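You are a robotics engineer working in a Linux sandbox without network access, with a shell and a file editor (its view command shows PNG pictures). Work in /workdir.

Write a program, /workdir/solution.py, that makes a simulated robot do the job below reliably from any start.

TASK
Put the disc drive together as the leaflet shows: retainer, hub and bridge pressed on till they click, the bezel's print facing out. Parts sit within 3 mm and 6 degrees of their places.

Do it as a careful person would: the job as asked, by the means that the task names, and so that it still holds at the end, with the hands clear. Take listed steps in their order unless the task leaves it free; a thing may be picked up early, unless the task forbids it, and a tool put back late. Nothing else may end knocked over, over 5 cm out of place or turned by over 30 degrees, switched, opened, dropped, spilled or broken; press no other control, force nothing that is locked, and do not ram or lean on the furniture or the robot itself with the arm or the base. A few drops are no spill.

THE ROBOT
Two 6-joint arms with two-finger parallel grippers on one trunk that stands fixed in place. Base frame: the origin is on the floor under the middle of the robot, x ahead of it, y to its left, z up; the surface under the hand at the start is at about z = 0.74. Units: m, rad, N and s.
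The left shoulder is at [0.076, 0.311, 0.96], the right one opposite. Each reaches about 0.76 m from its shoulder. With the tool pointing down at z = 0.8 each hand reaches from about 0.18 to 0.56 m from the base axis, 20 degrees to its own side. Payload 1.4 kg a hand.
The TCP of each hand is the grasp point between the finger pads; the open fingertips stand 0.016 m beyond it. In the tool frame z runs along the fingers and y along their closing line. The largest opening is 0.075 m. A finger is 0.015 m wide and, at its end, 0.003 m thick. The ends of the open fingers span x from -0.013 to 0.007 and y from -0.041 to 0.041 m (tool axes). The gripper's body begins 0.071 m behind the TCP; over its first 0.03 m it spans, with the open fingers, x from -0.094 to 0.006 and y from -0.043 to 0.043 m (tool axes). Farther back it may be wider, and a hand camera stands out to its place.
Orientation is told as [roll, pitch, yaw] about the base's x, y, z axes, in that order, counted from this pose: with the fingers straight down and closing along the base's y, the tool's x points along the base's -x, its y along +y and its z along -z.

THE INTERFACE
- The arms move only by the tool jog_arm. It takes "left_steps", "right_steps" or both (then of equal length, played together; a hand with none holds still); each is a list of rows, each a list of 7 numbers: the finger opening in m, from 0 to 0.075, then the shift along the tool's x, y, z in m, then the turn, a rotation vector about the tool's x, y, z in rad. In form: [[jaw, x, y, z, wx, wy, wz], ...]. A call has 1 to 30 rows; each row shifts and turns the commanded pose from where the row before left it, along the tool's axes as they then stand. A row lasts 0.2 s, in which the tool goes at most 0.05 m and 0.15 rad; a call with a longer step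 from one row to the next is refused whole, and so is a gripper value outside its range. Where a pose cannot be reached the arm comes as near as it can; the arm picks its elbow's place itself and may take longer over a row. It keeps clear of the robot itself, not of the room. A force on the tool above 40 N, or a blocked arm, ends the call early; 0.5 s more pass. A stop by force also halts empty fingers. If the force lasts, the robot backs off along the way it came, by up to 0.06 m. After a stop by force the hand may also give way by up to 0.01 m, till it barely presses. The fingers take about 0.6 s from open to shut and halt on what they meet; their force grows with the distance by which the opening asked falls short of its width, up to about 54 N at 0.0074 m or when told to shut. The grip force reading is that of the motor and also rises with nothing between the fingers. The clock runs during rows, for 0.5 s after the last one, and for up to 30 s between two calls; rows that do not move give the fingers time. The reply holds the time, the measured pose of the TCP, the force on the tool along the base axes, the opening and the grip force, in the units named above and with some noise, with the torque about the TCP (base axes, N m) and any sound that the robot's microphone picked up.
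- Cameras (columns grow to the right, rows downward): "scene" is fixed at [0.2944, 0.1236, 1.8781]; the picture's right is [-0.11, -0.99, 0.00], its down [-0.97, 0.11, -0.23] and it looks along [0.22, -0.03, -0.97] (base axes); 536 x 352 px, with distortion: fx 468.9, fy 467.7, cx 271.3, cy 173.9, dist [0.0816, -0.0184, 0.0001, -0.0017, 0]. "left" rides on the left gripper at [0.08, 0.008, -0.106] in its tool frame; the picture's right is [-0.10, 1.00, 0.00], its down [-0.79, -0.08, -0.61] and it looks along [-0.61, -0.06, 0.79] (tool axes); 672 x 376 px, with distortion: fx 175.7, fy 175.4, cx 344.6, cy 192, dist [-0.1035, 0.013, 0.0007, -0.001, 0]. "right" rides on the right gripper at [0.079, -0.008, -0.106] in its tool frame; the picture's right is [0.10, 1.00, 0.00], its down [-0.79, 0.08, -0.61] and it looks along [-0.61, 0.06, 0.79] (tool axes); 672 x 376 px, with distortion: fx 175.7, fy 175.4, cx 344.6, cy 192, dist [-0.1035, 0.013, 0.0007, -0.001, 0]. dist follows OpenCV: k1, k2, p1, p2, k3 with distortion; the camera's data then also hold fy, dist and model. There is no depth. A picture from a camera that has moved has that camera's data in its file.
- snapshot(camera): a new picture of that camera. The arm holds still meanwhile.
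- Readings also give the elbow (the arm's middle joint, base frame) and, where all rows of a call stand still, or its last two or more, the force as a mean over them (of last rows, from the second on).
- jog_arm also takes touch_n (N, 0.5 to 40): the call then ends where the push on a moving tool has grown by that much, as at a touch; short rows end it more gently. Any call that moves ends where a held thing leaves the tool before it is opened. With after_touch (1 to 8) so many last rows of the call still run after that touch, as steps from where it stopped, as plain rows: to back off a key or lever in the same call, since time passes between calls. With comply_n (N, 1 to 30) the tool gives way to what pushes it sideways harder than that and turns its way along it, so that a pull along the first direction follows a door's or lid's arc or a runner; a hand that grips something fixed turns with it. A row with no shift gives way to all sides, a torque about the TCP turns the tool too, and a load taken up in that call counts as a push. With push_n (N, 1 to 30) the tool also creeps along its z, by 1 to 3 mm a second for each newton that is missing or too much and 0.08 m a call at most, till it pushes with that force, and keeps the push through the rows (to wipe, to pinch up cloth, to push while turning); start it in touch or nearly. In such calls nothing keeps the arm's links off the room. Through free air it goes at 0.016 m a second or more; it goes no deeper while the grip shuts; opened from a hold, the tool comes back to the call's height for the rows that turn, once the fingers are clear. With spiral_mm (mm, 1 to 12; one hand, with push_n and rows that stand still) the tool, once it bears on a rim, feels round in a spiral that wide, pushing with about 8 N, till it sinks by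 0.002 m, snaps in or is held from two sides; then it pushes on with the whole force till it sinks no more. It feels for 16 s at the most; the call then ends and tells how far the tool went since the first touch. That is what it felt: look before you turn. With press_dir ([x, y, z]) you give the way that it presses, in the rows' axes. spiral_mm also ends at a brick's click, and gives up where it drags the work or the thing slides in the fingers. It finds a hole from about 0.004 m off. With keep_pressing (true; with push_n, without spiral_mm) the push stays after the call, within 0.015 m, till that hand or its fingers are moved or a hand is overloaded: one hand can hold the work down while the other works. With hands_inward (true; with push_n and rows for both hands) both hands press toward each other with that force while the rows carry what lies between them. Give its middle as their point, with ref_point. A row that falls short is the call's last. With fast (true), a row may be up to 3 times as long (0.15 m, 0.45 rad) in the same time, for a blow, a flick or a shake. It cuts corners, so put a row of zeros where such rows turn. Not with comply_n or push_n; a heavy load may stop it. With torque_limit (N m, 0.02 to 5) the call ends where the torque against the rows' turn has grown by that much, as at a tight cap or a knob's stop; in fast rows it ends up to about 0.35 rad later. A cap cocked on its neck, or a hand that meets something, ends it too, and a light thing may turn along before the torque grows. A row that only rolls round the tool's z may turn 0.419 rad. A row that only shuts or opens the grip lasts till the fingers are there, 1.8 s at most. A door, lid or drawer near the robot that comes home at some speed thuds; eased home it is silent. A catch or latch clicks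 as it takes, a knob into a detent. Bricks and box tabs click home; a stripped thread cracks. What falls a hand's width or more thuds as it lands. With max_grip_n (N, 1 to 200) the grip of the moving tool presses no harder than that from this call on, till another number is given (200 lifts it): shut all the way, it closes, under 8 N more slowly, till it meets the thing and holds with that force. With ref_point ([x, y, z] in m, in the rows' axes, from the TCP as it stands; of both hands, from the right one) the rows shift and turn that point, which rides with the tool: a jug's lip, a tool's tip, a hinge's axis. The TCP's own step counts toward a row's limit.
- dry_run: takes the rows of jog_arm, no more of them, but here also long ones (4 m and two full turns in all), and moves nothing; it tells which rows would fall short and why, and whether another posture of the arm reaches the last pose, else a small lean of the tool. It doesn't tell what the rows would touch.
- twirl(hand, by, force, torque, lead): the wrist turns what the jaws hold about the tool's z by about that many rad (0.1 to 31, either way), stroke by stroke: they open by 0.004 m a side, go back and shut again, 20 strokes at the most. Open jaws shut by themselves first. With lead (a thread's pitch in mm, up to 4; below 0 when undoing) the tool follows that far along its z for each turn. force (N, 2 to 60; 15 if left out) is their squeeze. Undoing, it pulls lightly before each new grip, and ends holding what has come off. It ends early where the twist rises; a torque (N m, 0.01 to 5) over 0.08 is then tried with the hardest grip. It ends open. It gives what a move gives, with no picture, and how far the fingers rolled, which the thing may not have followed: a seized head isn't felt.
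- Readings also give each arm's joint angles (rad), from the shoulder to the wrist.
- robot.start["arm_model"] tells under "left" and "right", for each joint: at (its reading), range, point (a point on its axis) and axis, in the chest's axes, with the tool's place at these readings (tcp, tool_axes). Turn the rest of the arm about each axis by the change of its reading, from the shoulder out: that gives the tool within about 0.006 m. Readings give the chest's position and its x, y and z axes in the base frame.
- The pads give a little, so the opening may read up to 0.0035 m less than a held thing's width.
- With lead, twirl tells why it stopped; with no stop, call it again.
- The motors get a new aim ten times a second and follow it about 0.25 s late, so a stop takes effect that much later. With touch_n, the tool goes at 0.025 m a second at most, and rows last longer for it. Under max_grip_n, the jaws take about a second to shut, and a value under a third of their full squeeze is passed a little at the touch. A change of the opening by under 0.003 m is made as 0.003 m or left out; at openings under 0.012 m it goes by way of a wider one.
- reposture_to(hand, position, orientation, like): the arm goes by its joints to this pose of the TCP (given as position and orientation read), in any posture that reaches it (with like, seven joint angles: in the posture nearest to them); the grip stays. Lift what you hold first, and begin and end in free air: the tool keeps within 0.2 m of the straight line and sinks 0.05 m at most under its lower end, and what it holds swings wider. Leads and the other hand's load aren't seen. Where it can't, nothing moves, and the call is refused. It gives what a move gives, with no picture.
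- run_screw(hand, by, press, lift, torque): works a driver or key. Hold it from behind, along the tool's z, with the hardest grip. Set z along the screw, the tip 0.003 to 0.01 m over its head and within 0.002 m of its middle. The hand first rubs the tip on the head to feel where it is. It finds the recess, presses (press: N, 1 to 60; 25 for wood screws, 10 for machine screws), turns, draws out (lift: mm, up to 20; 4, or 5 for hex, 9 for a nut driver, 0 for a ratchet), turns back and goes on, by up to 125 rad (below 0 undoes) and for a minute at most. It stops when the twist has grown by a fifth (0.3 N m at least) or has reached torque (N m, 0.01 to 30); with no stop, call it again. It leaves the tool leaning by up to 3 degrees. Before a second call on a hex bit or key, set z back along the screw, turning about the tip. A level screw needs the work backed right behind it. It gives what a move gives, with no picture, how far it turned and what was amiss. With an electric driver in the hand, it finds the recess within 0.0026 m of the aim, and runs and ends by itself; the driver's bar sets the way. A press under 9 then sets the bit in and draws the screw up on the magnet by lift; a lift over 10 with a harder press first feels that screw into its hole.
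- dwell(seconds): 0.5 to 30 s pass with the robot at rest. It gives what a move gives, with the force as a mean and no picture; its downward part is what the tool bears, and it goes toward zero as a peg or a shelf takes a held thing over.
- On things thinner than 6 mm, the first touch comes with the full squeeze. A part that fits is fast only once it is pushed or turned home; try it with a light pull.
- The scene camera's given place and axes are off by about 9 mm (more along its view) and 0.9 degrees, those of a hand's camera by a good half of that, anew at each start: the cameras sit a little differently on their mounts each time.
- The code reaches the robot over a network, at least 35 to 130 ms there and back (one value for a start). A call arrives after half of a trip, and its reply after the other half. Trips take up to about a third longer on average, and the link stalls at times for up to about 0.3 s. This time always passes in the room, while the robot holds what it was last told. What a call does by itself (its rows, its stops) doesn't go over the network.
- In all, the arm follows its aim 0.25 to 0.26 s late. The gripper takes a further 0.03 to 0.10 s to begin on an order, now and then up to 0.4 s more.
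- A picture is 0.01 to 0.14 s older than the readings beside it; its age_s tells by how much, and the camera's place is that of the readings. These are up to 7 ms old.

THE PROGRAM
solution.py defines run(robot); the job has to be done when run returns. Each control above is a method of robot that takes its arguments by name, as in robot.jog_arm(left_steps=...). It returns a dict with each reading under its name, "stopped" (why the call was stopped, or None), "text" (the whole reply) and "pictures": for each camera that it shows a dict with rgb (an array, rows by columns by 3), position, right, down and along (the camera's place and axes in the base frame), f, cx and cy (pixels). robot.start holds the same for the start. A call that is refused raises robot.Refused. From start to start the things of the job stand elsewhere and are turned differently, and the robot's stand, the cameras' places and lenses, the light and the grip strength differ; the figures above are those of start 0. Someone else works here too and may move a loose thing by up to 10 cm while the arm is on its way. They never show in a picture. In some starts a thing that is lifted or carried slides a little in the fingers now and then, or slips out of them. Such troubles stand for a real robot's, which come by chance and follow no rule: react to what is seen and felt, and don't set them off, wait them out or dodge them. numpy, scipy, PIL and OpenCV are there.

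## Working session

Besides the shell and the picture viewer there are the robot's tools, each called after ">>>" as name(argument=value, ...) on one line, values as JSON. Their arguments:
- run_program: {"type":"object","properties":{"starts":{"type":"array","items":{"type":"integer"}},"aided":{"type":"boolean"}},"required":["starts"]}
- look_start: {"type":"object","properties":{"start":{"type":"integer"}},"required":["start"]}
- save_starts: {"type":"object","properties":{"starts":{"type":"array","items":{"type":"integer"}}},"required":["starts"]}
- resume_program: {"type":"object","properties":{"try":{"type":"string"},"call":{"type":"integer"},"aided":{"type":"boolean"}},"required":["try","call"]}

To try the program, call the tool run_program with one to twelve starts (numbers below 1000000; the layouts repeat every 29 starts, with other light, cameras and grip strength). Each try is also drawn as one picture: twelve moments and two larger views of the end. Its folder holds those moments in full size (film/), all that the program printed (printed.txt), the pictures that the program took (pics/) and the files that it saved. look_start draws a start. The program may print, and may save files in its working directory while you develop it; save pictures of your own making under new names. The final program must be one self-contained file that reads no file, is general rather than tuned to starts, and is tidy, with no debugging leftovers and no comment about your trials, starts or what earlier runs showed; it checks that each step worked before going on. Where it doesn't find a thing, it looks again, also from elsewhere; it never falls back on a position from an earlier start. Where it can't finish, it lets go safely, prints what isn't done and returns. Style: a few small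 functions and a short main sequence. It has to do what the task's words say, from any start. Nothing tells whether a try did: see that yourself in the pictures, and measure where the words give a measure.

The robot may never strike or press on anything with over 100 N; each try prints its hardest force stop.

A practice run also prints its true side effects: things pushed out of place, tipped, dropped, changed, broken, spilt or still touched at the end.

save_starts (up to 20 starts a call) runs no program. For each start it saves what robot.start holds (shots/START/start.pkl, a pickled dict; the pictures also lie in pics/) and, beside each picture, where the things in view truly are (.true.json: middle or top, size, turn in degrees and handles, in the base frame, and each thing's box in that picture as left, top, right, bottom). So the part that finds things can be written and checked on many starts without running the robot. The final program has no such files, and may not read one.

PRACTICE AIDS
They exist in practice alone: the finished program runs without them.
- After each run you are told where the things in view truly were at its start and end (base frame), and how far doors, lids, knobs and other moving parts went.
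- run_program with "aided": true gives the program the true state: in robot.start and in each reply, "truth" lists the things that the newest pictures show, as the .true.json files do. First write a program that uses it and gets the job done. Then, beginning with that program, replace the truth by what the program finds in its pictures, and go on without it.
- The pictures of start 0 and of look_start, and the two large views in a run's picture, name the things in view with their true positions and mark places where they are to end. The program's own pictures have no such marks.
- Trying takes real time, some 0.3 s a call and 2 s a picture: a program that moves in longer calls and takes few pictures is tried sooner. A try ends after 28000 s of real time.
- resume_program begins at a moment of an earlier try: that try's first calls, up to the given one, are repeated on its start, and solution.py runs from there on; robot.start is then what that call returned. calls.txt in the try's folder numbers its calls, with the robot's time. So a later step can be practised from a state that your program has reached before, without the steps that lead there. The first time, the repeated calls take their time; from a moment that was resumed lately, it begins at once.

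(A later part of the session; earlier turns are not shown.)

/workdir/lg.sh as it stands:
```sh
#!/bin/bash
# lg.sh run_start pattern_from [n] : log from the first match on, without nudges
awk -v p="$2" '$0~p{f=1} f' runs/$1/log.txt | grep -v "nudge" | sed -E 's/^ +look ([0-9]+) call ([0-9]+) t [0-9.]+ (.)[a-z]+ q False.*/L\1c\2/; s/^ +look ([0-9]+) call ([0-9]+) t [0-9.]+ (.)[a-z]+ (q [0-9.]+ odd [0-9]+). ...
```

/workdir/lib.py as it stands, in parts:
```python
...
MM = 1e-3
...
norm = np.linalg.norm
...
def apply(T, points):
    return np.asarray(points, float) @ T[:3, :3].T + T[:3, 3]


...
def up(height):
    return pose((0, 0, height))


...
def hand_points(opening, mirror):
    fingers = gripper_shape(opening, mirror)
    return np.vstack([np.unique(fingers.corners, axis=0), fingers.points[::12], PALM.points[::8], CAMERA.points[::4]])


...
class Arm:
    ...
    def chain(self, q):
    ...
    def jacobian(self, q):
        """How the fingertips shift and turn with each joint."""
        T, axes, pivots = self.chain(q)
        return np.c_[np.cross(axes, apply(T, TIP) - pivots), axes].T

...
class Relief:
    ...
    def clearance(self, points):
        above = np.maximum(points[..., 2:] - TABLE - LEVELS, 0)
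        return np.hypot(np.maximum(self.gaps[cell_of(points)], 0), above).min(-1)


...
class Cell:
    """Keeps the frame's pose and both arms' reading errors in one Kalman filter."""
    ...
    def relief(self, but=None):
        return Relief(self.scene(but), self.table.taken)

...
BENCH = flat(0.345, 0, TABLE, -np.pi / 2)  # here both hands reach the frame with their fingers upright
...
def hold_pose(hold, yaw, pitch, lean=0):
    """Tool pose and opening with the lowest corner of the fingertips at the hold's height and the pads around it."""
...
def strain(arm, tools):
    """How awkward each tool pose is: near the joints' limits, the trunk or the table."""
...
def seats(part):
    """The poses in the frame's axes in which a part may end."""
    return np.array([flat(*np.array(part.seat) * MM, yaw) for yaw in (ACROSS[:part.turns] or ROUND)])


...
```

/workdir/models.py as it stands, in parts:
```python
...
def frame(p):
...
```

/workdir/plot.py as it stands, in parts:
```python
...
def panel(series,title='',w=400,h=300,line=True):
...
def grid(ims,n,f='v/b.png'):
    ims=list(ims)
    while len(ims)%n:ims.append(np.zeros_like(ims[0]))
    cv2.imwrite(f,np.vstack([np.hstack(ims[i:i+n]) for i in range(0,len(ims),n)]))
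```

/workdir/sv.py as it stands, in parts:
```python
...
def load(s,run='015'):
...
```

```bash
cd /workdir; cat > tr.sh <<'EOF'
#!/bin/bash
# tr.sh run_start k n : the n log lines before the k-th trouble
./lg.sh $1 mount 100000 ${4:-170} | awk -v k=$2 '{print} /^TROUBLE/{if(++c==k)exit}' | tail -${3:-20} | sed -E "s/'persist', //; s/ hole \[[^]]*\]//; s/'//g"
EOF
chmod +x tr.sh; ./tr.sh 017_start125 1 26; echo; ./tr.sh 017_start120 1 24
```

```text
 line_up 3 height 6.428 off [ 1.3 -0.8 -0.1 -2.7 -6.1 1.5]
L102c375 q 0.662 odd 2 hold 0.218 [ 0.5 0.3 0. 0. 0. -0. ] err [ 1. -0.2 -2. ] true-seat [ 0.7 0.6 26.5] tilt 1
 line_up 4 height 6.429 off [ 1.4 -0.8 -0.1 -2.2 -6.7 2.0]
L103c378 q 0.662 odd 1 hold 0.209 [0.3 0.2 0. 0. 0. 0. ] err [ 0.8 -0.2 -2. ] true-seat [ 0.7 0.6 26.5] tilt 1
 line_up 5 height 6.425 off [ 1.4 -1.0 -0.1 -3.4 -6.2 -0.5]
L104c381 q 0.649 odd 2 hold 0.203 [ 0.4 0.2 0. 0. 0. -0. ] err [ 0.9 -0.1 -1.9] true-seat [ 0.7 0.6 26.5] tilt 1
 line_up 6 height 6.493 off [ 1.4 -0.9 -0.1 -3.1 -6.1 -0.1]
L105c384 q 0.671 odd 1 hold 0.247 [ 0.4 0.3 0. 0. 0. -0. ] err [ 0.9 0. -1.9] true-seat [ 0.7 0.6 26.5] tilt 1
 line_up 7 height 6.5 off [ 1.2 -0.9 -0.1 -3.1 -5.5 0.3]
L106c387 q 0.658 odd 1 hold 0.1 [0.4 0.2 0. 0. 0. 0. ] err [ 0.9 -0.1 -1.9] true-seat [ 0.7 0.6 26.5] tilt 1
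 line_up 8 height 6.5 off [ 1.3 -0.9 -0.1 -3.1 -6.1 0.6]
L107c390 q 0.648 odd 2 hold 0.203 [ 0.5 0.2 0. 0. 0. -0. ] err [ 1. -0.1 -1.9] true-seat [ 0.7 0.6 26.5] tilt 1
 line_up 9 height 6.577 off [ 1.3 -0.8 -0.1 -2.6 -6.2 2.0]
L108c393 q 0.664 odd 3 hold 0.203 [ 0.7 0.2 0. 0. 0. -0. ] err [ 1. -1.2 -1.9] true-seat [ 0.7 1.6 26.5] tilt 1
 line_up 10 height 6.619 off [ 1.4 -0.8 -0.1 -2.3 -6.7 2.1]
L109c396 q 0.664 odd 2 hold 0.2 [0.7 0.1 0. 0. 0. 0. ] err [ 0. -0.1 -1.9] true-seat [ 1.7 0.5 26.5] tilt 1
 line_up 11 height 6.601 off [ 1.4 -0.7 -0.1 -2.1 -6.8 2.5 ]
L110c399 q 0.636 odd 3 hold 0.205 [ 0.5 0.2 0. 0. 0. -0. ] err [ 1. -0. -1.9] true-seat [ 0.7 0.6 26.5] tilt 1
 line_up 12 height 6.616 off [ 1.3 -0.8 -0.1 -2.7 -5.6 0.0]
L111c402 q 0.675 odd 4 hold 0.184 [ 0.6 0.2 0. 0. 0. -0. ] err [ 1. -0.1 -1.9] true-seat [ 0.7 0.6 26.5] tilt 1
 line_up 13 height 6.647 off [ 1.3 -0.8 -0.1 -2.5 -6.0 1.6]
L112c405 q 0.659 odd 7 hold 0.197 [ 0.6 0.3 0. 0. 0. -0. ] err [ 1.1 -0.9 -1.9] true-seat [ 0.7 1.6 26.5] tilt 2
 line_up 14 height 6.715 off [ 1.1 -0.7 -0.1 -1.9 -5.6 3.9]
L113c408 q 0.672 odd 8 hold 0.197 [ 0.6 0.3 0. 0. 0. -0. ] err [ 1.1 0.2 -1.9] true-seat [ 0.7 0.6 26.5] tilt 2
 line_up 15 height 6.706 off [ 1.1 -0.7 -0.1 -2.1 -5.3 3.9]
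TROUBLE the hand does not settle [mount, seat_part, line_up]

 SUNK 0 -7.676 [ 2.0 2.5 25.6 4.9 -12.4 -2.0]
L203c720 q 0.586 odd 1 hold 0.329 [-1.6 -1.5 -0. 0. -0. 0. ] err [ 6.5 1.9 -9.6] true-seat [ 0.6 1.9 27.5] tilt 0
 line_up 0 height -7.021 off [-6.1 9.2 -6.8 27.1 13.7 1.8]
L204c723 q 0.576 odd 4 hold 0.338 [-3.4 -2.2 -0. 0. -0. 0. ] err [ 5.1 1.3 -9.4] true-seat [ 2.7 3.8 34.5] tilt 1
 line_up 1 height 6.905 off [-3.4 5. -0.0 19.9 12.4 1.9]
L205c726 q 0.588 odd 0 hold 0.317 [-3.2 -2.7 -0. 0. -0. 0. ] err [ 5.2 0.4 -9.6] true-seat [-0.4 1.9 34.5] tilt 0
 line_up 2 height 6.7 off [-0.5 2.2 0.0 9.5 0.9 1.2]
L206c729 q 0.587 odd 1 hold 0.315 [-1.8 -1.7 -0. 0. -0. 0. ] err [ 5.6 2.2 -9.7] true-seat [-1.4 1. 34.5] tilt 0
 line_up 3 height 0.432 off [-3.1 3.6 -6.3 5.3 5.1 0.6]
L207c732 q 0.587 odd 3 hold 0.337 [-1.7 -1.5 -0. 0. -0. 0. ] err [ 6. 2.3 -9.1] true-seat [-4.5 -0.9 28.5] tilt 1
 line_up 4 height 1.093 off [-1.1 0.9 0. 3.2 4.6 -0.3]
L208c735 q 0.573 odd 0 hold 0.2 [-1.7 -1.5 -0. 0. -0. 0. ] err [ 6.6 1.9 -10.1] true-seat [-4.5 -0.9 32.5] tilt 1
 line_up 5 height 4.093 off [ 0.0 0.4 -0. 1.9 -0.6 0.4]
 sink 11.093 short 1.6 [ 0. 23. 0. -21. 2. 0.]
L209c738 q 0.583 odd 1 hold 0.322 [-1.7 -1.5 -0. 0. -0. 0. ] err [ 6.4 1.7 -10. ] true-seat [-3.5 0.1 23.5] tilt 1
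 SUNK 1 4.631 [ 3.0 1.8 13.4 11.3 -17.4 -0.3]
L210c739 q 0.572 odd 1 hold 0.319 [-1.7 -1.5 -0. 0. -0. 0. ] err [ 6.4 1.7 -10.1] true-seat [-3.5 0.1 23.5] tilt 1
L211c742 q 0.568 odd 1 hold 0.324 [-3.2 -2.7 -0. 0. -0. 0. ] err [ 4.7 1.1 -9.4] true-seat [-2.5 0. 20.5] tilt 1
L212c745 q 0.571 odd 1 hold 0.293 [-1.9 -1.3 -0. 0. -0. 0. ] err [ 5.6 2.4 -9.2] true-seat [-2.5 0. 20.5] tilt 0
 press 3 [ 2.9 -5.9 9.6] [-0.1 0.8 -0.4 2.9 -0.5 -1.6] 0
L213c752 q 0.555 odd 2 hold 0.295 [-1.7 -1.5 -0. 0. -0. 0. ] err [ 6.5 1.8 -9.3] true-seat [-3.5 0.1 19.5] tilt 1
 HOME 0 11.154
L214c753 q 0.571 odd 1 hold 0.318 [-3.4 -2.5 -0. 0. -0. 0. ] err [ 4.8 0.8 -9.3] true-seat [-3.5 0.1 19.5] tilt 1
TROUBLE the orange damper does not go home [mount, seat_part, push_home]
```

```bash
cd /workdir && cat > t.py <<'EOF'
from rp import *
import lib;lib.log=lambda *a:0
c=Cell(None,pickle.load(open('shots/26/start.pkl','rb')));c.frame.pose=BENCH
for k,p in enumerate(c.parts):
    if k in (2,3,5,6,7,9,11,12):
      rel=c.relief(p);tool,op=hold_pose(p.holds[0],0,0)
      for a in c.arms[:2 if k==3 else 1]:
        tools=BENCH@seats(p)@tool
        print(p.name[:3],a.side[0],'clr',*[round(rel.clearance(apply(up(3*MM)@t,hand_points(op-6*MM,a.mirror))).min()*1e3) for t in tools])
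        print('   strain',*np.round(2*strain(a,tools),1))
    p.in_frame=seats(p)[0]
print(len(hand_points(.03,1)))
EOF
python3 t.py; ./tr.sh 017_start122 1 16; ./tr.sh 017_start120 5 14;  ./tr.sh 017_start120 4 10; ./tr.sh 017_start116 2 10
```

```text
ora l clr 2 2 2 0 0 1 0 0 0 0 0 2 0 0 0 1 1 1 0 1 2 2 2 2
   strain 0.2 0.1 0.1 0.0 0.1 0.1 0.2 0.3 0.4 0.4 0.5 1.4 inf inf inf inf inf inf inf inf 0.5 0.4 0.4 0.3
ora l clr 0 0 1 0 0 0 1 2 0 1 2 2 2 2 2 2 2 2 0 0 2 0 0 0
   strain 0.2 0.1 0.1 0.1 0.1 0.2 0.2 0.3 0.4 0.5 0.6 inf inf inf inf inf inf inf inf 0.9 0.5 0.4 0.3 0.3
ora r clr 0 0 1 0 0 0 1 1 0 1 2 2 2 2 2 2 2 2 1 1 1 1 0 0
   strain inf 1.4 0.5 0.4 0.4 0.3 0.2 0.1 0.1 0.0 0.1 0.1 0.2 0.3 0.4 0.4 0.5 inf inf inf inf inf inf inf
yel l clr 10 7 5 3 1 1 3 1 1 3 6 9 10 10 9 5 1 1 3 1 1 0 3 5
   strain 0.2 0.1 0.0 0.0 0.1 0.5 0.8 0.7 0.4 0.5 0.6 inf inf inf inf inf inf inf inf 0.6 0.5 0.4 0.3 0.3
gre l clr 7 6 5 5 3 3 5 3 3 5 5 6 8 7 7 7 5 5 5 3 3 5 7 7
   strain 0.2 0.1 0.0 0.0 0.1 0.6 0.9 0.7 0.4 0.5 0.8 inf inf inf inf inf inf inf inf 0.5 0.5 0.4 0.3 0.2
ret l clr 6 6 6 6 6 6 6 6 6 6 6 6 6 6 6 6 6 6 6 6 6 6 6 6
   strain 0.2 0.1 0.0 0.0 0.1 0.6 0.9 0.7 0.4 0.5 0.8 inf inf inf inf inf inf inf inf 0.5 0.5 0.4 0.3 0.2
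hub l clr 7 7 6 7 7 8 8 7 8 7 7 7 7 7 7 7 8 8 8 7 7 7 6 7
   strain 0.2 0.1 0.1 0.0 0.1 0.1 0.2 0.3 0.4 0.4 0.5 inf inf inf inf inf inf inf inf 1.6 0.5 0.4 0.4 0.3
cla l clr 6 6 6 6 6 6 6 6 6 6 6 6 6 6 6 6 6 6 6 6 6 6 6 6
   strain 0.2 0.1 0.1 0.0 0.1 0.1 0.2 0.3 0.4 0.4 0.5 inf inf inf inf inf inf inf inf 1.6 0.5 0.4 0.4 0.3
bez l clr 2
   strain 0.2
567
 sink 5.079 short 5.597 [ 2. 0. 0. -9. 2. 0.]
L32c135 spot frame 0.606 [ 0.6 0.4 0.1 1.9 -0.9 -1.4] z -1.095 tilt 0
 around [5.4 1.7 3.4]
L33c136 spot frame 0.616 [ 0.2 0.3 -0.0 1.9 -1. 0. ] z -0.901 tilt 0
 line_up 0 height 4.876 off [-1.7 1.1 -0.4 5.5 6.6 -1.9]
L34c139 spot frame 0.587 [-0.8 0.6 0.8 3.1 -1.6 1.7] z -0.809 tilt 0
 line_up 1 height 5.528 off [-0.7 0.2 -0.1 0.7 2.9 1.4]
 sink 5.528 short 4.046 [ 0. 2. 2. -2. 0. 0.]
L35c142 spot frame 0.587 [-0.4 -0.2 -0.8 1.7 -1.7 -0.1] z -0.422 tilt 0
 around [4.1 0.9 3.1]
L36c143 spot frame 0.6 [-0.0 0.1 -0.4 1.8 -1.8 0.0] z -0.808 tilt 0
 line_up 0 height 4.477 off [-1.0 0.5 -0.2 2.2 4.0 1.2]
 sink 4.477 short 3.644 [ 0. 2. 0. -3. 0. 0.]
L37c146 spot frame 0.595 [-0.1 -0.0 -0.3 0.5 -1.3 0.0] z -0.939 tilt 0
 around [4.5 1.1 2.3]
TROUBLE the fingers do not get around the frame [mount, shift, take, reach_for]
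 line_up 0 height -4.211 off [-0.1 -0.2 0.0 -1.1 0.5 1.6]
L500c1727 spot clamp 0.686 [ 0.5 0.4 0.5 0.7 0.8 -0. ] z -1.401 tilt 0
 line_up 1 height 9.378 off [-0.0 -0.3 -0. -2.0 0.5 -0.5 ]
 sink 9.378 short -4.193 [ 2. 44. 0. 2. 1. 0.]
L501c1730 spot clamp 0.631 [-1.3 0.1 0.8 -0.4 0.1 -0. ] z -1.591 tilt 0
 around [-3.3 -0.9 -3.9]
L502c1731 spot clamp 0.625 [-0.9 0.2 1.1 -0.0 -0.3 -0. ] z -2.005 tilt 0
 line_up 0 height -3.706 off [ 0.5 -0.5 -0.1 -2.2 -2.2 1.6]
L503c1734 spot clamp 0.6 [-0.4 0.1 1.0 0.8 -1.6 -0. ] z -2.086 tilt 0
 line_up 1 height 8.159 off [ 0.6 -0.4 -0.1 -1.4 -2.4 1.5]
 sink 8.159 short -4.217 [ 0. 40. -2. -6. 1. 0.]
L504c1737 spot clamp 0.666 [-0.4 0.2 1.8 1.4 -0.0 -0. ] z -2.136 tilt 0
 around [-1.4 -0.5 -4.7]
TROUBLE the fingers do not get around the clamp [mount, take, reach_for]
 line_up 1 height 10.791 off [ 6.2 1.8 8.4 -0.2 -18.3 1.5]
L450c1543 spot bridge 0.647 [ 0.7 2.3 2.1 -3.2 0.4 4.0] z -1.535 tilt 0
 line_up 2 height 12.988 off [ 6.7 1.7 9.2 -3.6 -19.6 4.4]
L451c1546 spot bridge 0.652 [ -0.9 2.1 0.4 -19.2 1.2 -1.1] z -0.5 tilt 0
 line_up 3 height 6.301 off [ 0.4 0.2 0.2 2.8 -2.5 -2.4]
 sink 12.301 short 7.384 [ 0. 9. 0. -3. 0. 1.]
 touched 0.506 z -0.142 r 0.599 [1.1 0.4 0.4]
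L452c1549 spot bridge 0.651 [-0.4 1.6 -1.3 -4.2 1.7 -0.7] z -0.167 tilt 0
 around [ 2.6 -0.7 -0.7]
TROUBLE the fingers do not get around the bridge [mount, shift, take, reach_for]
 line_up 0 height -8.533 off [ -5.7 0.6 -10. -1.8 9.8 -0.4]
L254c875 spot deck 0.444 [ 0.0 -0.0 1.1 1.1 -11.4 0.2 ] z 1.821 tilt 0
 line_up 1 height -4.218 off [-5.4 0.6 -9.4 -1.9 9.9 -0.3]
L255c878 spot deck 0.422 [ 0.0 1.1 0.7 1.2 -13.2 2.5] z 2.4 tilt 0
 line_up 2 height 5.729 off [-1.3 0.1 -1.1 0.4 6.8 0.4]
 sink 11.729 short 5.132 [ 2. 12. 5. -18. 0. 0.]
 touched -0.073 z 2.832 r 0.639 [1.1 0.3 0.4]
L256c881 spot deck 0.396 [ -0.6 -0.8 -1.3 -0.5 -13.6 -7.6] z 2.836 tilt 0
 around [ 3.0 0.8 -1.9]
TROUBLE the fingers do not get around the deck [mount, shift, take, reach_for]
```

```bash
cd /workdir && cat > t.py <<'EOF'
from rp import *
import lib;lib.log=lambda *a:0
c=Cell(None,pickle.load(open('shots/26/start.pkl','rb')));A={a.side:a for a in c.arms}
D=[]
for n,f in enumerate(sorted(glob.glob('runs/017_*/plays.pkl'))):
    last={}
    for side,aims,q,F,w,k in pickle.load(open(f,'rb')):
        if side in last and len(aims)>=4 and np.allclose(aims[-2],aims[-3]) and np.allclose(aims[-2],aims[-4]) and not np.allclose(aims[-1],aims[-2]):
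            a=A[side];T,ax,pv=a.chain(q);prev=last[side] if len(aims)==4 else aims[-5]
            lev=-a.jacobian(q)[2]
            for j in range(6):
                d=q[j]-last[side][j];s=np.sign(aims[-2][j]-aims[-1][j])
                if s*d>.003:D.append((2*n+(side=='right'),j,s,aims[-2][j]-q[j],len(aims)==4,abs(d),lev[1],lev[2],lev[3],norm((pv[2]-pv[0])[:2])*np.sign((pv[2]-pv[0])[:2]@(pv[3]-pv[0])[:2]),norm((pv[3]-pv[0])[:2])))
        last[side]=q
D=np.array(D);np.save('v/fr.npy',D);ims=[]
for j,x in ((0,6),(1,6),(2,7),(3,8)):
  for arms in ((8,),(12,),range(20)):
    m=(D[:,1]==j)&np.isin(D[:,0],list(arms))&(abs(D[:,3])<.06)
    ims.append(panel([(D[m&(D[:,4]==k)&(D[:,2]==s),x],D[m&(D[:,4]==k)&(D[:,2]==s),3]*1e3) for s in (1,-1) for k in (0,1)],f'j{j} arms {len(arms)}',line=False,h=250))
grid(ims,3)
EOF
python3 t.py
```

```text
(no output)
```

View /workdir/v/b.png

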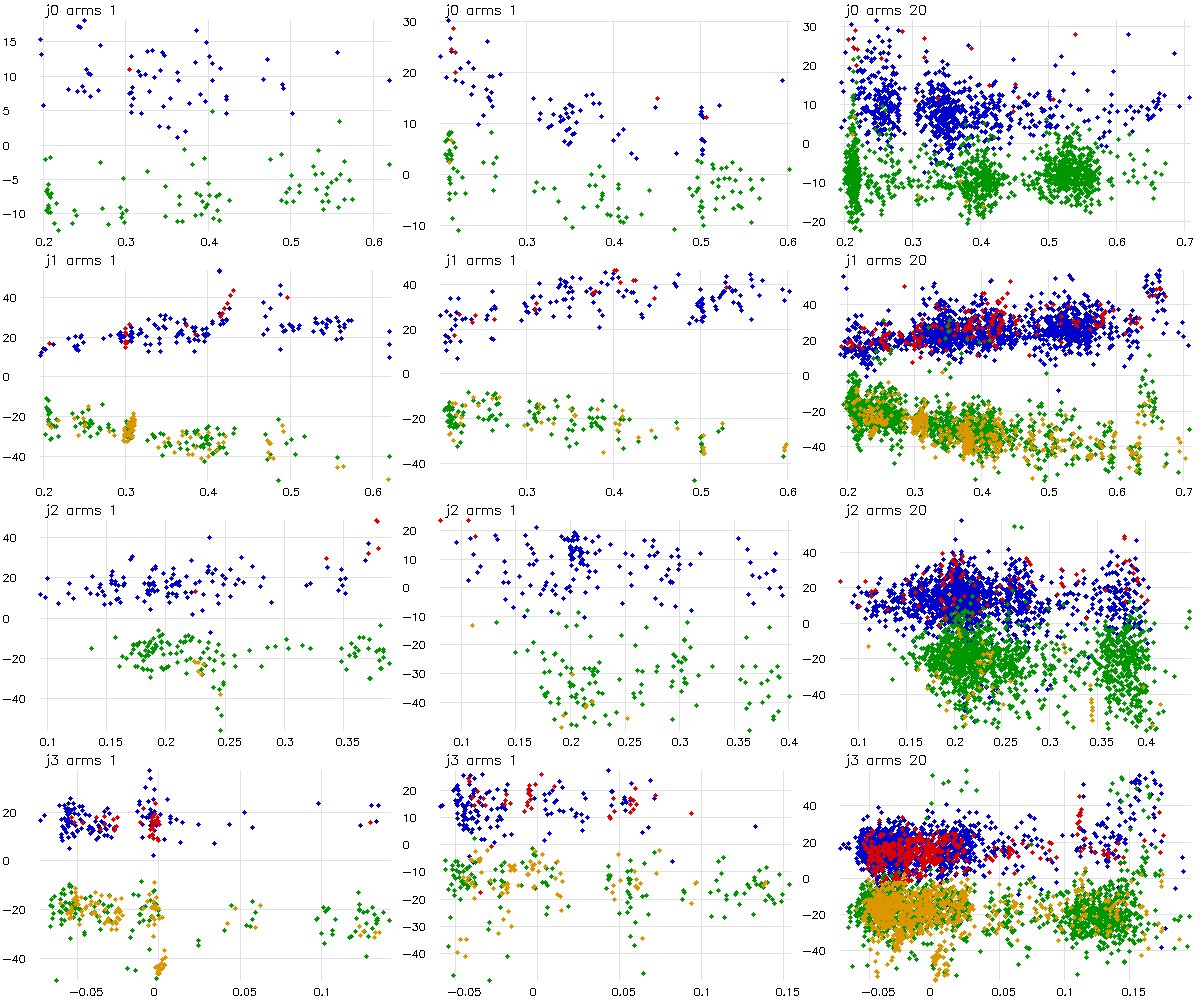

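```bash
cd /workdir && cat > t.py <<'EOF'
from rp import *
import lib;lib.log=lambda *a:0
c=Cell(None,pickle.load(open('shots/26/start.pkl','rb')));A={a.side:a for a in c.arms}
ims=[];ALL={}
for n,f in enumerate(sorted(glob.glob('runs/017_*/plays.pkl'))):
    last={};D=[]
    for i,(side,aims,q,F,w,k) in enumerate(pickle.load(open(f,'rb'))):
        if side in last and len(aims)>4 and np.allclose(aims[-2],aims[-3]) and np.allclose(aims[-2],aims[-4]) and not np.allclose(aims[-1],aims[-2]):
            a=A[side];J=a.jacobian(q);s=np.sign(aims[-2]-aims[-1]);r=-J[2,1]
            if (s*(q-last[side])>.02)[:4].all():
                e=aims[-2]-q-s*np.array([9,9+45*r,17,18,15,16])*1e-3
                x=J[:,:4]@e[:4];D.append([k,side=='left',*x*1e3,r,*e*1e3,*q])
        last[side]=q
    D=np.array(D);m=D[:,1]==1;ALL[f]=D
    ims.append(panel([(D[m,0],np.clip(D[m,2+j],-15,15)) for j in range(3)],f[14:17]+' left xyz',line=False,h=250))
pickle.dump(ALL,open('v/drift.pkl','wb'))
grid(ims[:9],3)
EOF
python3 t.py
```

```text
(no output)
```

View /workdir/v/b.png

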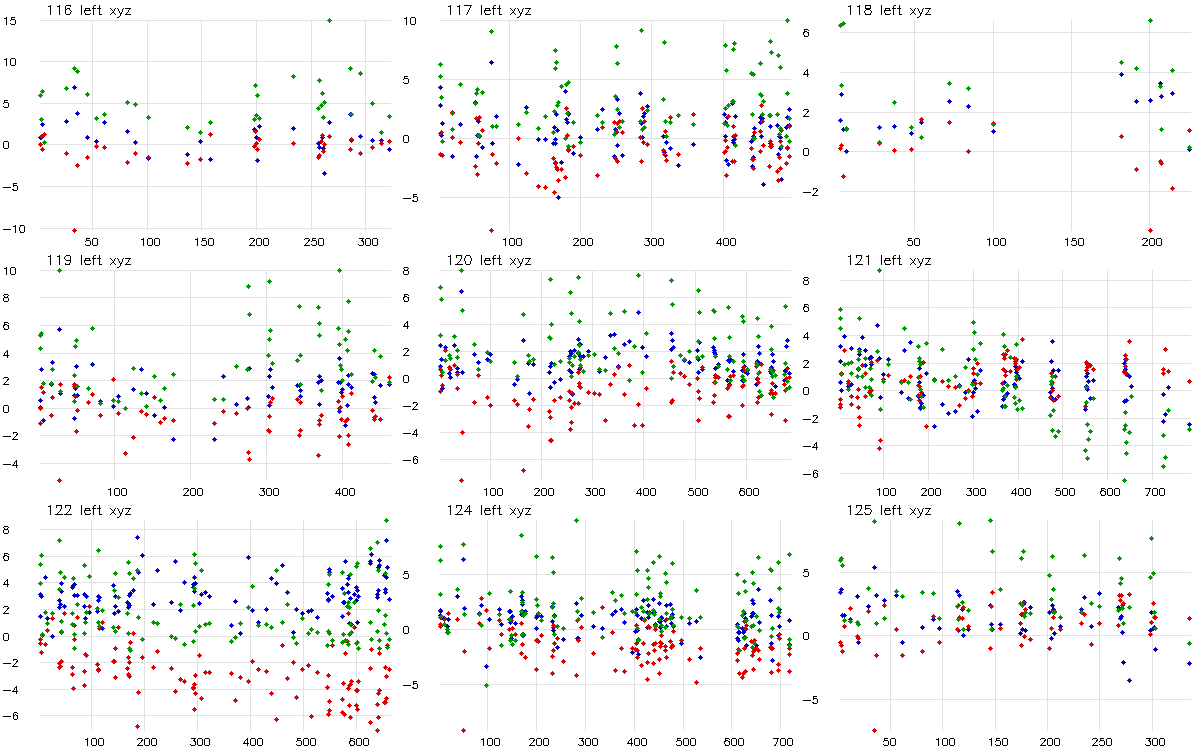

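```bash
cd /workdir && wc -l src/*.py dev.py && cat build.sh && cat src/a_geo.py src/b_vis.py
```

```text
   81 src/a_geo.py
  203 src/b_vis.py
   96 src/c_models.py
   60 src/c_parts.py
  181 src/d_arm.py
   80 src/e_table.py
   95 src/f_cell.py
  111 src/g_plan.py
   98 src/h_move.py
  180 src/i_handle.py
  151 src/j_find.py
   91 src/k_job.py
   52 dev.py
 1479 total
#!/bin/bash
# build.sh [experiment.py]: lib.py = sources + dev helpers; solution.py = lib.py + experiment
cd /workdir; (for f in src/*.py; do cat $f; echo; echo; done; cat dev.py) > lib.py; cat lib.py $1 > solution.py </dev/null; python3 -c "import ast;ast.parse(open('solution.py').read())"
"""Assemble the disc drive with two arms, guided by the hand cameras."""
import contextlib
import functools
import itertools
import re
from dataclasses import dataclass

import cv2
import numpy as np
from scipy.spatial import ConvexHull
from scipy.spatial.transform import Rotation

MM = 1e-3
TABLE = 0.7405
norm = np.linalg.norm


# ---------------------------------------------------------------- poses (4 x 4 matrices)

def turn(v):
    return cv2.Rodrigues(np.array(v, float))[0]


def pose(p=(0, 0, 0), R=None):
    T = np.eye(4)
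    T[:3, 3] = p
    if R is not None:
        T[:3, :3] = R
    return T


def inv(T):
    return pose(-T[:3, :3].T @ T[:3, 3], T[:3, :3].T)


def apply(T, points):
    return np.asarray(points, float) @ T[:3, :3].T + T[:3, 3]


def unit(v):
    return v / (norm(v, axis=-1, keepdims=True) + 1e-12)


def step(x):
    return pose(x[:3], turn(x[3:]))


def unstep(T):
    return np.r_[T[:3, 3], Rotation.from_matrix(T[:3, :3]).as_rotvec()]


def flat(x, y, z, yaw=0.0):
    return pose((x, y, z), turn((0, 0, yaw)))


def up(height):
    return pose((0, 0, height))


def yaw_of(T):
    return np.arctan2(T[1, 0], T[0, 0])


def tilt_of(T):
    return np.arccos(np.clip(T[2, 2], -1, 1))


def wrap(angle):
    return (angle + np.pi) % (2 * np.pi) - np.pi


def adjoint(T):
    """Turns a small step in the axes of T into one in the outer axes."""
    A = np.zeros((6, 6))
    A[:3, :3] = A[3:, 3:] = T[:3, :3]
    A[:3, 3:] = np.cross(T[:3, 3], T[:3, :3].T).T
    return A


def spread(xy, z, tilt, yaw):
    return np.diag([xy * MM, xy * MM, z * MM, tilt, tilt, yaw])
# ---------------------------------------------------------------- fitting solid models to pictures

class Shape:
    """A union of coloured convex solids (corners in mm) with sample points on their edges and faces."""

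    def __init__(self, *solids):
        self.solids, self.hulls, edges, faces = [], [], [], []
        for corners, colour in solids:
            v = np.array(corners, float) * MM
            hull, middle = ConvexHull(v), v.mean(0)
            planes = np.unique(hull.equations.round(7), axis=0)
            self.solids.append((planes, middle, norm(v - middle, axis=1).max(), np.array(colour) / 255))
            self.hulls.append(v)
            faces.extend(v[hull.simplices])
            for f, g in ((f, g) for f, near in enumerate(hull.neighbors) for g in near if f < g):
                n1, n2 = hull.equations[[f, g], :3]
                if n1 @ n2 < 0.9999:
                    a, b = v[np.intersect1d(hull.simplices[f], hull.simplices[g])]
                    n = int(np.ceil(norm(b - a) / (2 * MM)))
                    edges += [(a + (b - a) * (t + 0.5) / n, (b - a) / n, n1, n2) for t in range(n)]
        self.points, self.along, self.n1, self.n2 = np.array(edges).transpose(1, 0, 2)
        self.corners, faces, rng = np.vstack(self.hulls), np.array(faces), np.random.default_rng(0)
        area = norm(np.cross(faces[:, 1] - faces[:, 0], faces[:, 2] - faces[:, 0]), axis=1)
        self.skin = np.einsum('nk,nkj->nj', rng.dirichlet(np.ones(3), 4000), rng.choice(faces, 4000, p=area / area.sum()))

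    def cast(self, eye, rays, depth, colour):
        for planes, middle, radius, paint in self.solids:
            to = middle - eye
            t = rays @ to
            i = np.flatnonzero((to @ to - t * t < radius ** 2) & (t - radius < depth))
            if len(i):
                slope = rays[i] @ planes[:, :3].T + 1e-12
                t = -(planes[:, :3] @ eye + planes[:, 3]) / slope
                enter = np.where(slope < 0, t, -1)
                face, near = enter.argmax(1), enter.max(1)
                hit = (near > 0) & (near < np.where(slope > 0, t, 9).min(1)) & (near < depth[i])
                depth[i[hit]] = near[hit]
                colour[i[hit]] = paint * (0.5 + 0.5 * np.maximum(planes[face[hit], 2:3], 0))


def cast(scene, rays):
    """Depth and colour (nan for none) that rays meet in a list of (shape, pose in the camera)."""
    depth, colour = np.full(len(rays), 9.0), np.full((len(rays), 3), np.nan)
    for shape, T in scene:
        shape.cast(inv(T)[:3, 3], rays @ T[:3, :3], depth, colour)
    return depth, colour


def likeness(seen, colour, hue=0.2):
    d = np.nan_to_num(np.log((seen + 0.1) / (colour + 0.1)))
    return np.exp(-0.5 * ((d.mean(-1) / 0.6) ** 2 + d.var(-1) / hue ** 2))


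class View:
    """One picture. The poses that its methods take are in the camera's axes."""

    def __init__(self, picture, gain=1.0):
        self.rgb = picture['rgb']
        self.img = cv2.GaussianBlur(np.float32(self.rgb * gain / 255), (0, 0), 0.5)
        self.focal = np.array([picture['f'], picture['fy']])
        self.centre = np.array([picture['cx'], picture['cy']])
        self.dist = picture['dist']
        self.pose, self.hand = np.eye(4), []

    def pixels(self, Q):
        z = np.maximum(Q[..., 2], 1e-3)
        x, y = Q[..., 0] / z, Q[..., 1] / z
        r = np.minimum(x * x + y * y, 20)
        k1, k2, p1, p2 = self.dist[:4]
        g = 1 + k1 * r + k2 * r * r
        return np.stack([x * g + 2 * p1 * x * y + p2 * (r + 2 * x * x),
                         y * g + 2 * p2 * x * y + p1 * (r + 2 * y * y)], -1) * self.focal + self.centre

    def sees(self, Q, margin=2):
        uv = self.pixels(Q)
        inside = ((uv > margin) & (uv < np.array(self.rgb.shape[1::-1]) - 1 - margin)).all(-1)
        return inside & (Q[..., 2] > 0.25 * norm(Q, axis=-1))

    def sample(self, uv):
        return cv2.remap(self.img, uv.astype(np.float32), None, cv2.INTER_CUBIC, borderMode=cv2.BORDER_REPLICATE)

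    def colours(self, Q, others):
        """The picture's colours at an array of points, and whether each is in sight."""
        sight = self.sees(Q)
        sight[sight] = cast(others, unit(Q[sight]))[0] > norm(Q[sight], axis=1) - 0.3 * MM
        return np.maximum(self.sample(self.pixels(Q)), 0), sight

    def among(self, things):
        """The hand and some things of the base frame, in the camera's axes."""
        return self.hand + [(shape, inv(self.pose) @ T) for shape, T in things]

    def outline(self, shape, T, others):
        """The visible edge points: place, pixel, normal, length and the colours on either side."""
        look = shape.points - inv(T)[:3, 3]
        a, b = (look * shape.n1).sum(1) < 0, (look * shape.n2).sum(1) < 0
        i = np.flatnonzero((a != b) | (a & ((shape.n1 * shape.n2).sum(1) < 0.75)))
        i = i[self.sees(apply(T, shape.points[i]))]
        Q, t = apply(T, shape.points[i]), shape.along[i] @ T[:3, :3].T
        uv, d = self.pixels(Q), self.pixels(Q + t / 2) - self.pixels(Q - t / 2)
        n, aside = unit(d[:, ::-1] * [1, -1]), unit(np.cross(Q, t)) * 1e-4
        aside *= (0.7 / (((self.pixels(Q + aside) - uv) * n).sum(1) + 1e-9))[:, None]
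        depth, colour = cast([(shape, T), *others], unit(np.r_[Q, Q - aside, Q + aside]))
        _, lo, hi = colour.reshape(3, -1, 3)
        ok = (depth[:len(Q)] > norm(Q, axis=1) - 0.3 * MM) & ~(norm(hi - lo, axis=1) < 0.08)
        ok &= np.isfinite(lo[:, 0]) | np.isfinite(hi[:, 0])
        return [v[ok] for v in (shape.points[i], uv, n, np.minimum(norm(d, axis=1), 3), lo, hi)]

    def edges_near(self, uv, n, lo, hi, reach):
        """Offsets and strengths of the picture's edges along each normal."""
        at = uv[:, None] + np.arange(-reach - 2.5, reach + 2.6, 0.5)[:, None] * n[:, None]
        along = n[:, None, ::-1] * [0.7, -0.7]
        seen = np.maximum(self.sample(at + along) + self.sample(at - along), 0) / 2
        lo, hi = lo[:, None], hi[:, None]
        slope = (seen[:, 6:-4] - seen[:, 4:-6]) / np.sqrt(cv2.blur(seen.mean(2), (41, 1))[:, 5:-5, None] + 0.03)
        before, after = np.where(np.isnan(lo), seen[:, :-10], lo), np.where(np.isnan(hi), seen[:, 10:], hi)
        sure = np.isfinite(hi + lo)[..., 0] | (norm(after - before, axis=2) > 0.35)
        hue = unit(after + 0.03) - unit(before + 0.03)
        g = np.where(sure, (slope * unit(after - before)).sum(2), norm(slope, axis=2))
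        g = np.where(norm(hue, axis=2) > 0.3, np.minimum(norm(slope, axis=2), 4 * (slope * unit(hue)).sum(2)), g)
        g = np.maximum(g, 0)
        like = 0.3 + 0.7 * likeness(seen[:, 3:-9], lo) * likeness(seen[:, 9:-3], hi)
        a, b, c = g[:, :-2], g[:, 1:-1], g[:, 2:]
        offset = np.arange(0.5 - reach, reach - 0.4, 0.5) + np.clip((c - a) / np.maximum(2 * b - a - c, 1e-6), -1, 1) / 4
        return offset, ((b > a) & (b >= c)) * like * b * b / (b * b + 0.05 ** 2)

    def fit(self, shape, T0, B, others, reach, x):
        """Pose, quality (0 to 1) and covariance of a shape near T0; B is its spread in its own axes."""
        for R in (reach, max(3, reach // 3), 3, 3)[reach <= 3:]:
            T = T0 @ step(B @ x)
            P, uv, n, w, lo, hi = self.outline(shape, T, others)
            if len(P) < 8:
                return T0, 0.0, B @ B.T
            offset, strength = self.edges_near(uv, n, lo, hi, R)
            g = np.stack([((self.pixels(apply(T, P + 1e-5 * e)) - uv) * n).sum(1) * 1e5 for e in np.eye(3)], 1)
            J, rows = np.c_[g, np.cross(P, g)] @ B, np.arange(len(P))
            dx = best_shift(J, strength, w, x, R) if R > 3 else 0 * x
            for sigma in (1.3, 1, 0.8, 0.6, 0.6):
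                like = strength * np.exp(-0.5 * ((offset - (J @ dx)[:, None]) / sigma) ** 2)
                best = rows, like.argmax(1)
                W = w * like[best] / (like.sum(1) + 0.15) * strength[best]
                H = J.T @ (J * W[:, None]) + np.eye(len(x))
                dx = np.linalg.solve(H, J.T @ (W * offset[best]) - x)
            x = x + dx
        self.marks = dict(uv=uv + n * (J @ dx)[:, None], l=like[best])  # DEV
        return T0 @ step(B @ x), np.average(like[best], weights=w * rarity(n, w)), B @ np.linalg.solve(H, B.T)


def rarity(normals, lengths):
    """Weights that let the short ends of a long part count as well."""
    scatter = normals.T @ (normals * lengths[:, None]) / lengths.sum() + 0.05 * np.eye(2)
    return (normals @ np.linalg.inv(scatter) * normals).sum(1)


def best_shift(J, strength, w, x, reach):
    """Random search, coarse to fine, for the step that lays most edge points on edges."""
    rng = np.random.default_rng(0)
    some = rng.permutation(len(J))[:400]
    J, rows, dx = J[some], np.arange(len(some)), 0 * x
    C = np.linalg.inv(np.eye(len(x)) + J.T @ J / len(J) / (reach / 2.5) ** 2)
    for blur in np.geomspace(reach / 5, 0.7, 4):
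        table = cv2.GaussianBlur(strength[some], (0, 1), 2 * blur, borderType=cv2.BORDER_CONSTANT) * 5 * blur
        table = np.minimum(table, 1) * w[some, None] / w[some].sum()
        table[:, [0, -1]] = 0
        X = np.vstack([dx, dx + rng.standard_normal((1200, len(x))) @ np.linalg.cholesky(C).T])
        column = np.clip((2 * (X @ J.T + reach) - 0.5).astype(int), 0, table.shape[1] - 1)
        best = X[np.argsort(0.003 * ((x + X) ** 2).sum(1) - table[rows, column].sum(1))[:30]]
        dx = best[:3].mean(0) if blur > 0.8 else best[0]
        C = (best - dx).T @ (best - dx) / 30 + 0.05 * C
    return dx


def locate(view, shape, guess, B, others=(), tries=1, good=0.55):
    """Fit a shape near a guess; all poses are in the base frame here."""
    T0, others = inv(view.pose) @ guess, view.among(others)
    P = shape.points[::7]
    P = P[view.sees(apply(T0, P), -30)]
    if len(P) == 0:
        return guess, 0.0, B @ B.T
    moves = [view.pixels(apply(T0 @ step(b), P)) - view.pixels(apply(T0, P)) for b in B.T]
    reach = int(np.clip(2 * np.median(np.sqrt(np.square(moves).sum((0, 2)))), 3, 28))
    rng, best = np.random.default_rng(1), None
    for attempt in range(tries):
        found = view.fit(shape, T0, B, others, reach, rng.standard_normal(B.shape[1]) * (attempt > 0))
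        if best is None or found[1] > best[1]:
            best = found
            marks = getattr(view, 'marks', None)  # DEV
        if best[1] > good:
            break
    view.__dict__.setdefault('shown', []).append(marks)  # DEV
    return view.pose @ best[0], best[1], best[2]


def on_hole(view, T, height):
    """Shift a pose sideways so that the hole in the part's top lies on the dark spot in the picture."""
    if not height:
        return T
    y, x = np.mgrid[-30:31, -30:31] / 5
    seen = view.sample(view.pixels(apply(inv(view.pose) @ T, np.dstack([x, y, 0 * x + height]) * MM))).sum(2)
    r = np.hypot(x, y)[10:-10, 10:-10]
    spot, ring = np.clip(2.4 - r, 0, 1), (r > 2.4) & (r < 4)
    darkness = cv2.matchTemplate(seen, np.float32(spot / spot.sum() - ring / ring.sum()), cv2.TM_CCORR)
    at = np.array(cv2.minMaxLoc(darkness)[2]) / 5 - 2
    return T @ pose((*at * MM, 0)) if norm(at) < 1.9 else T
```

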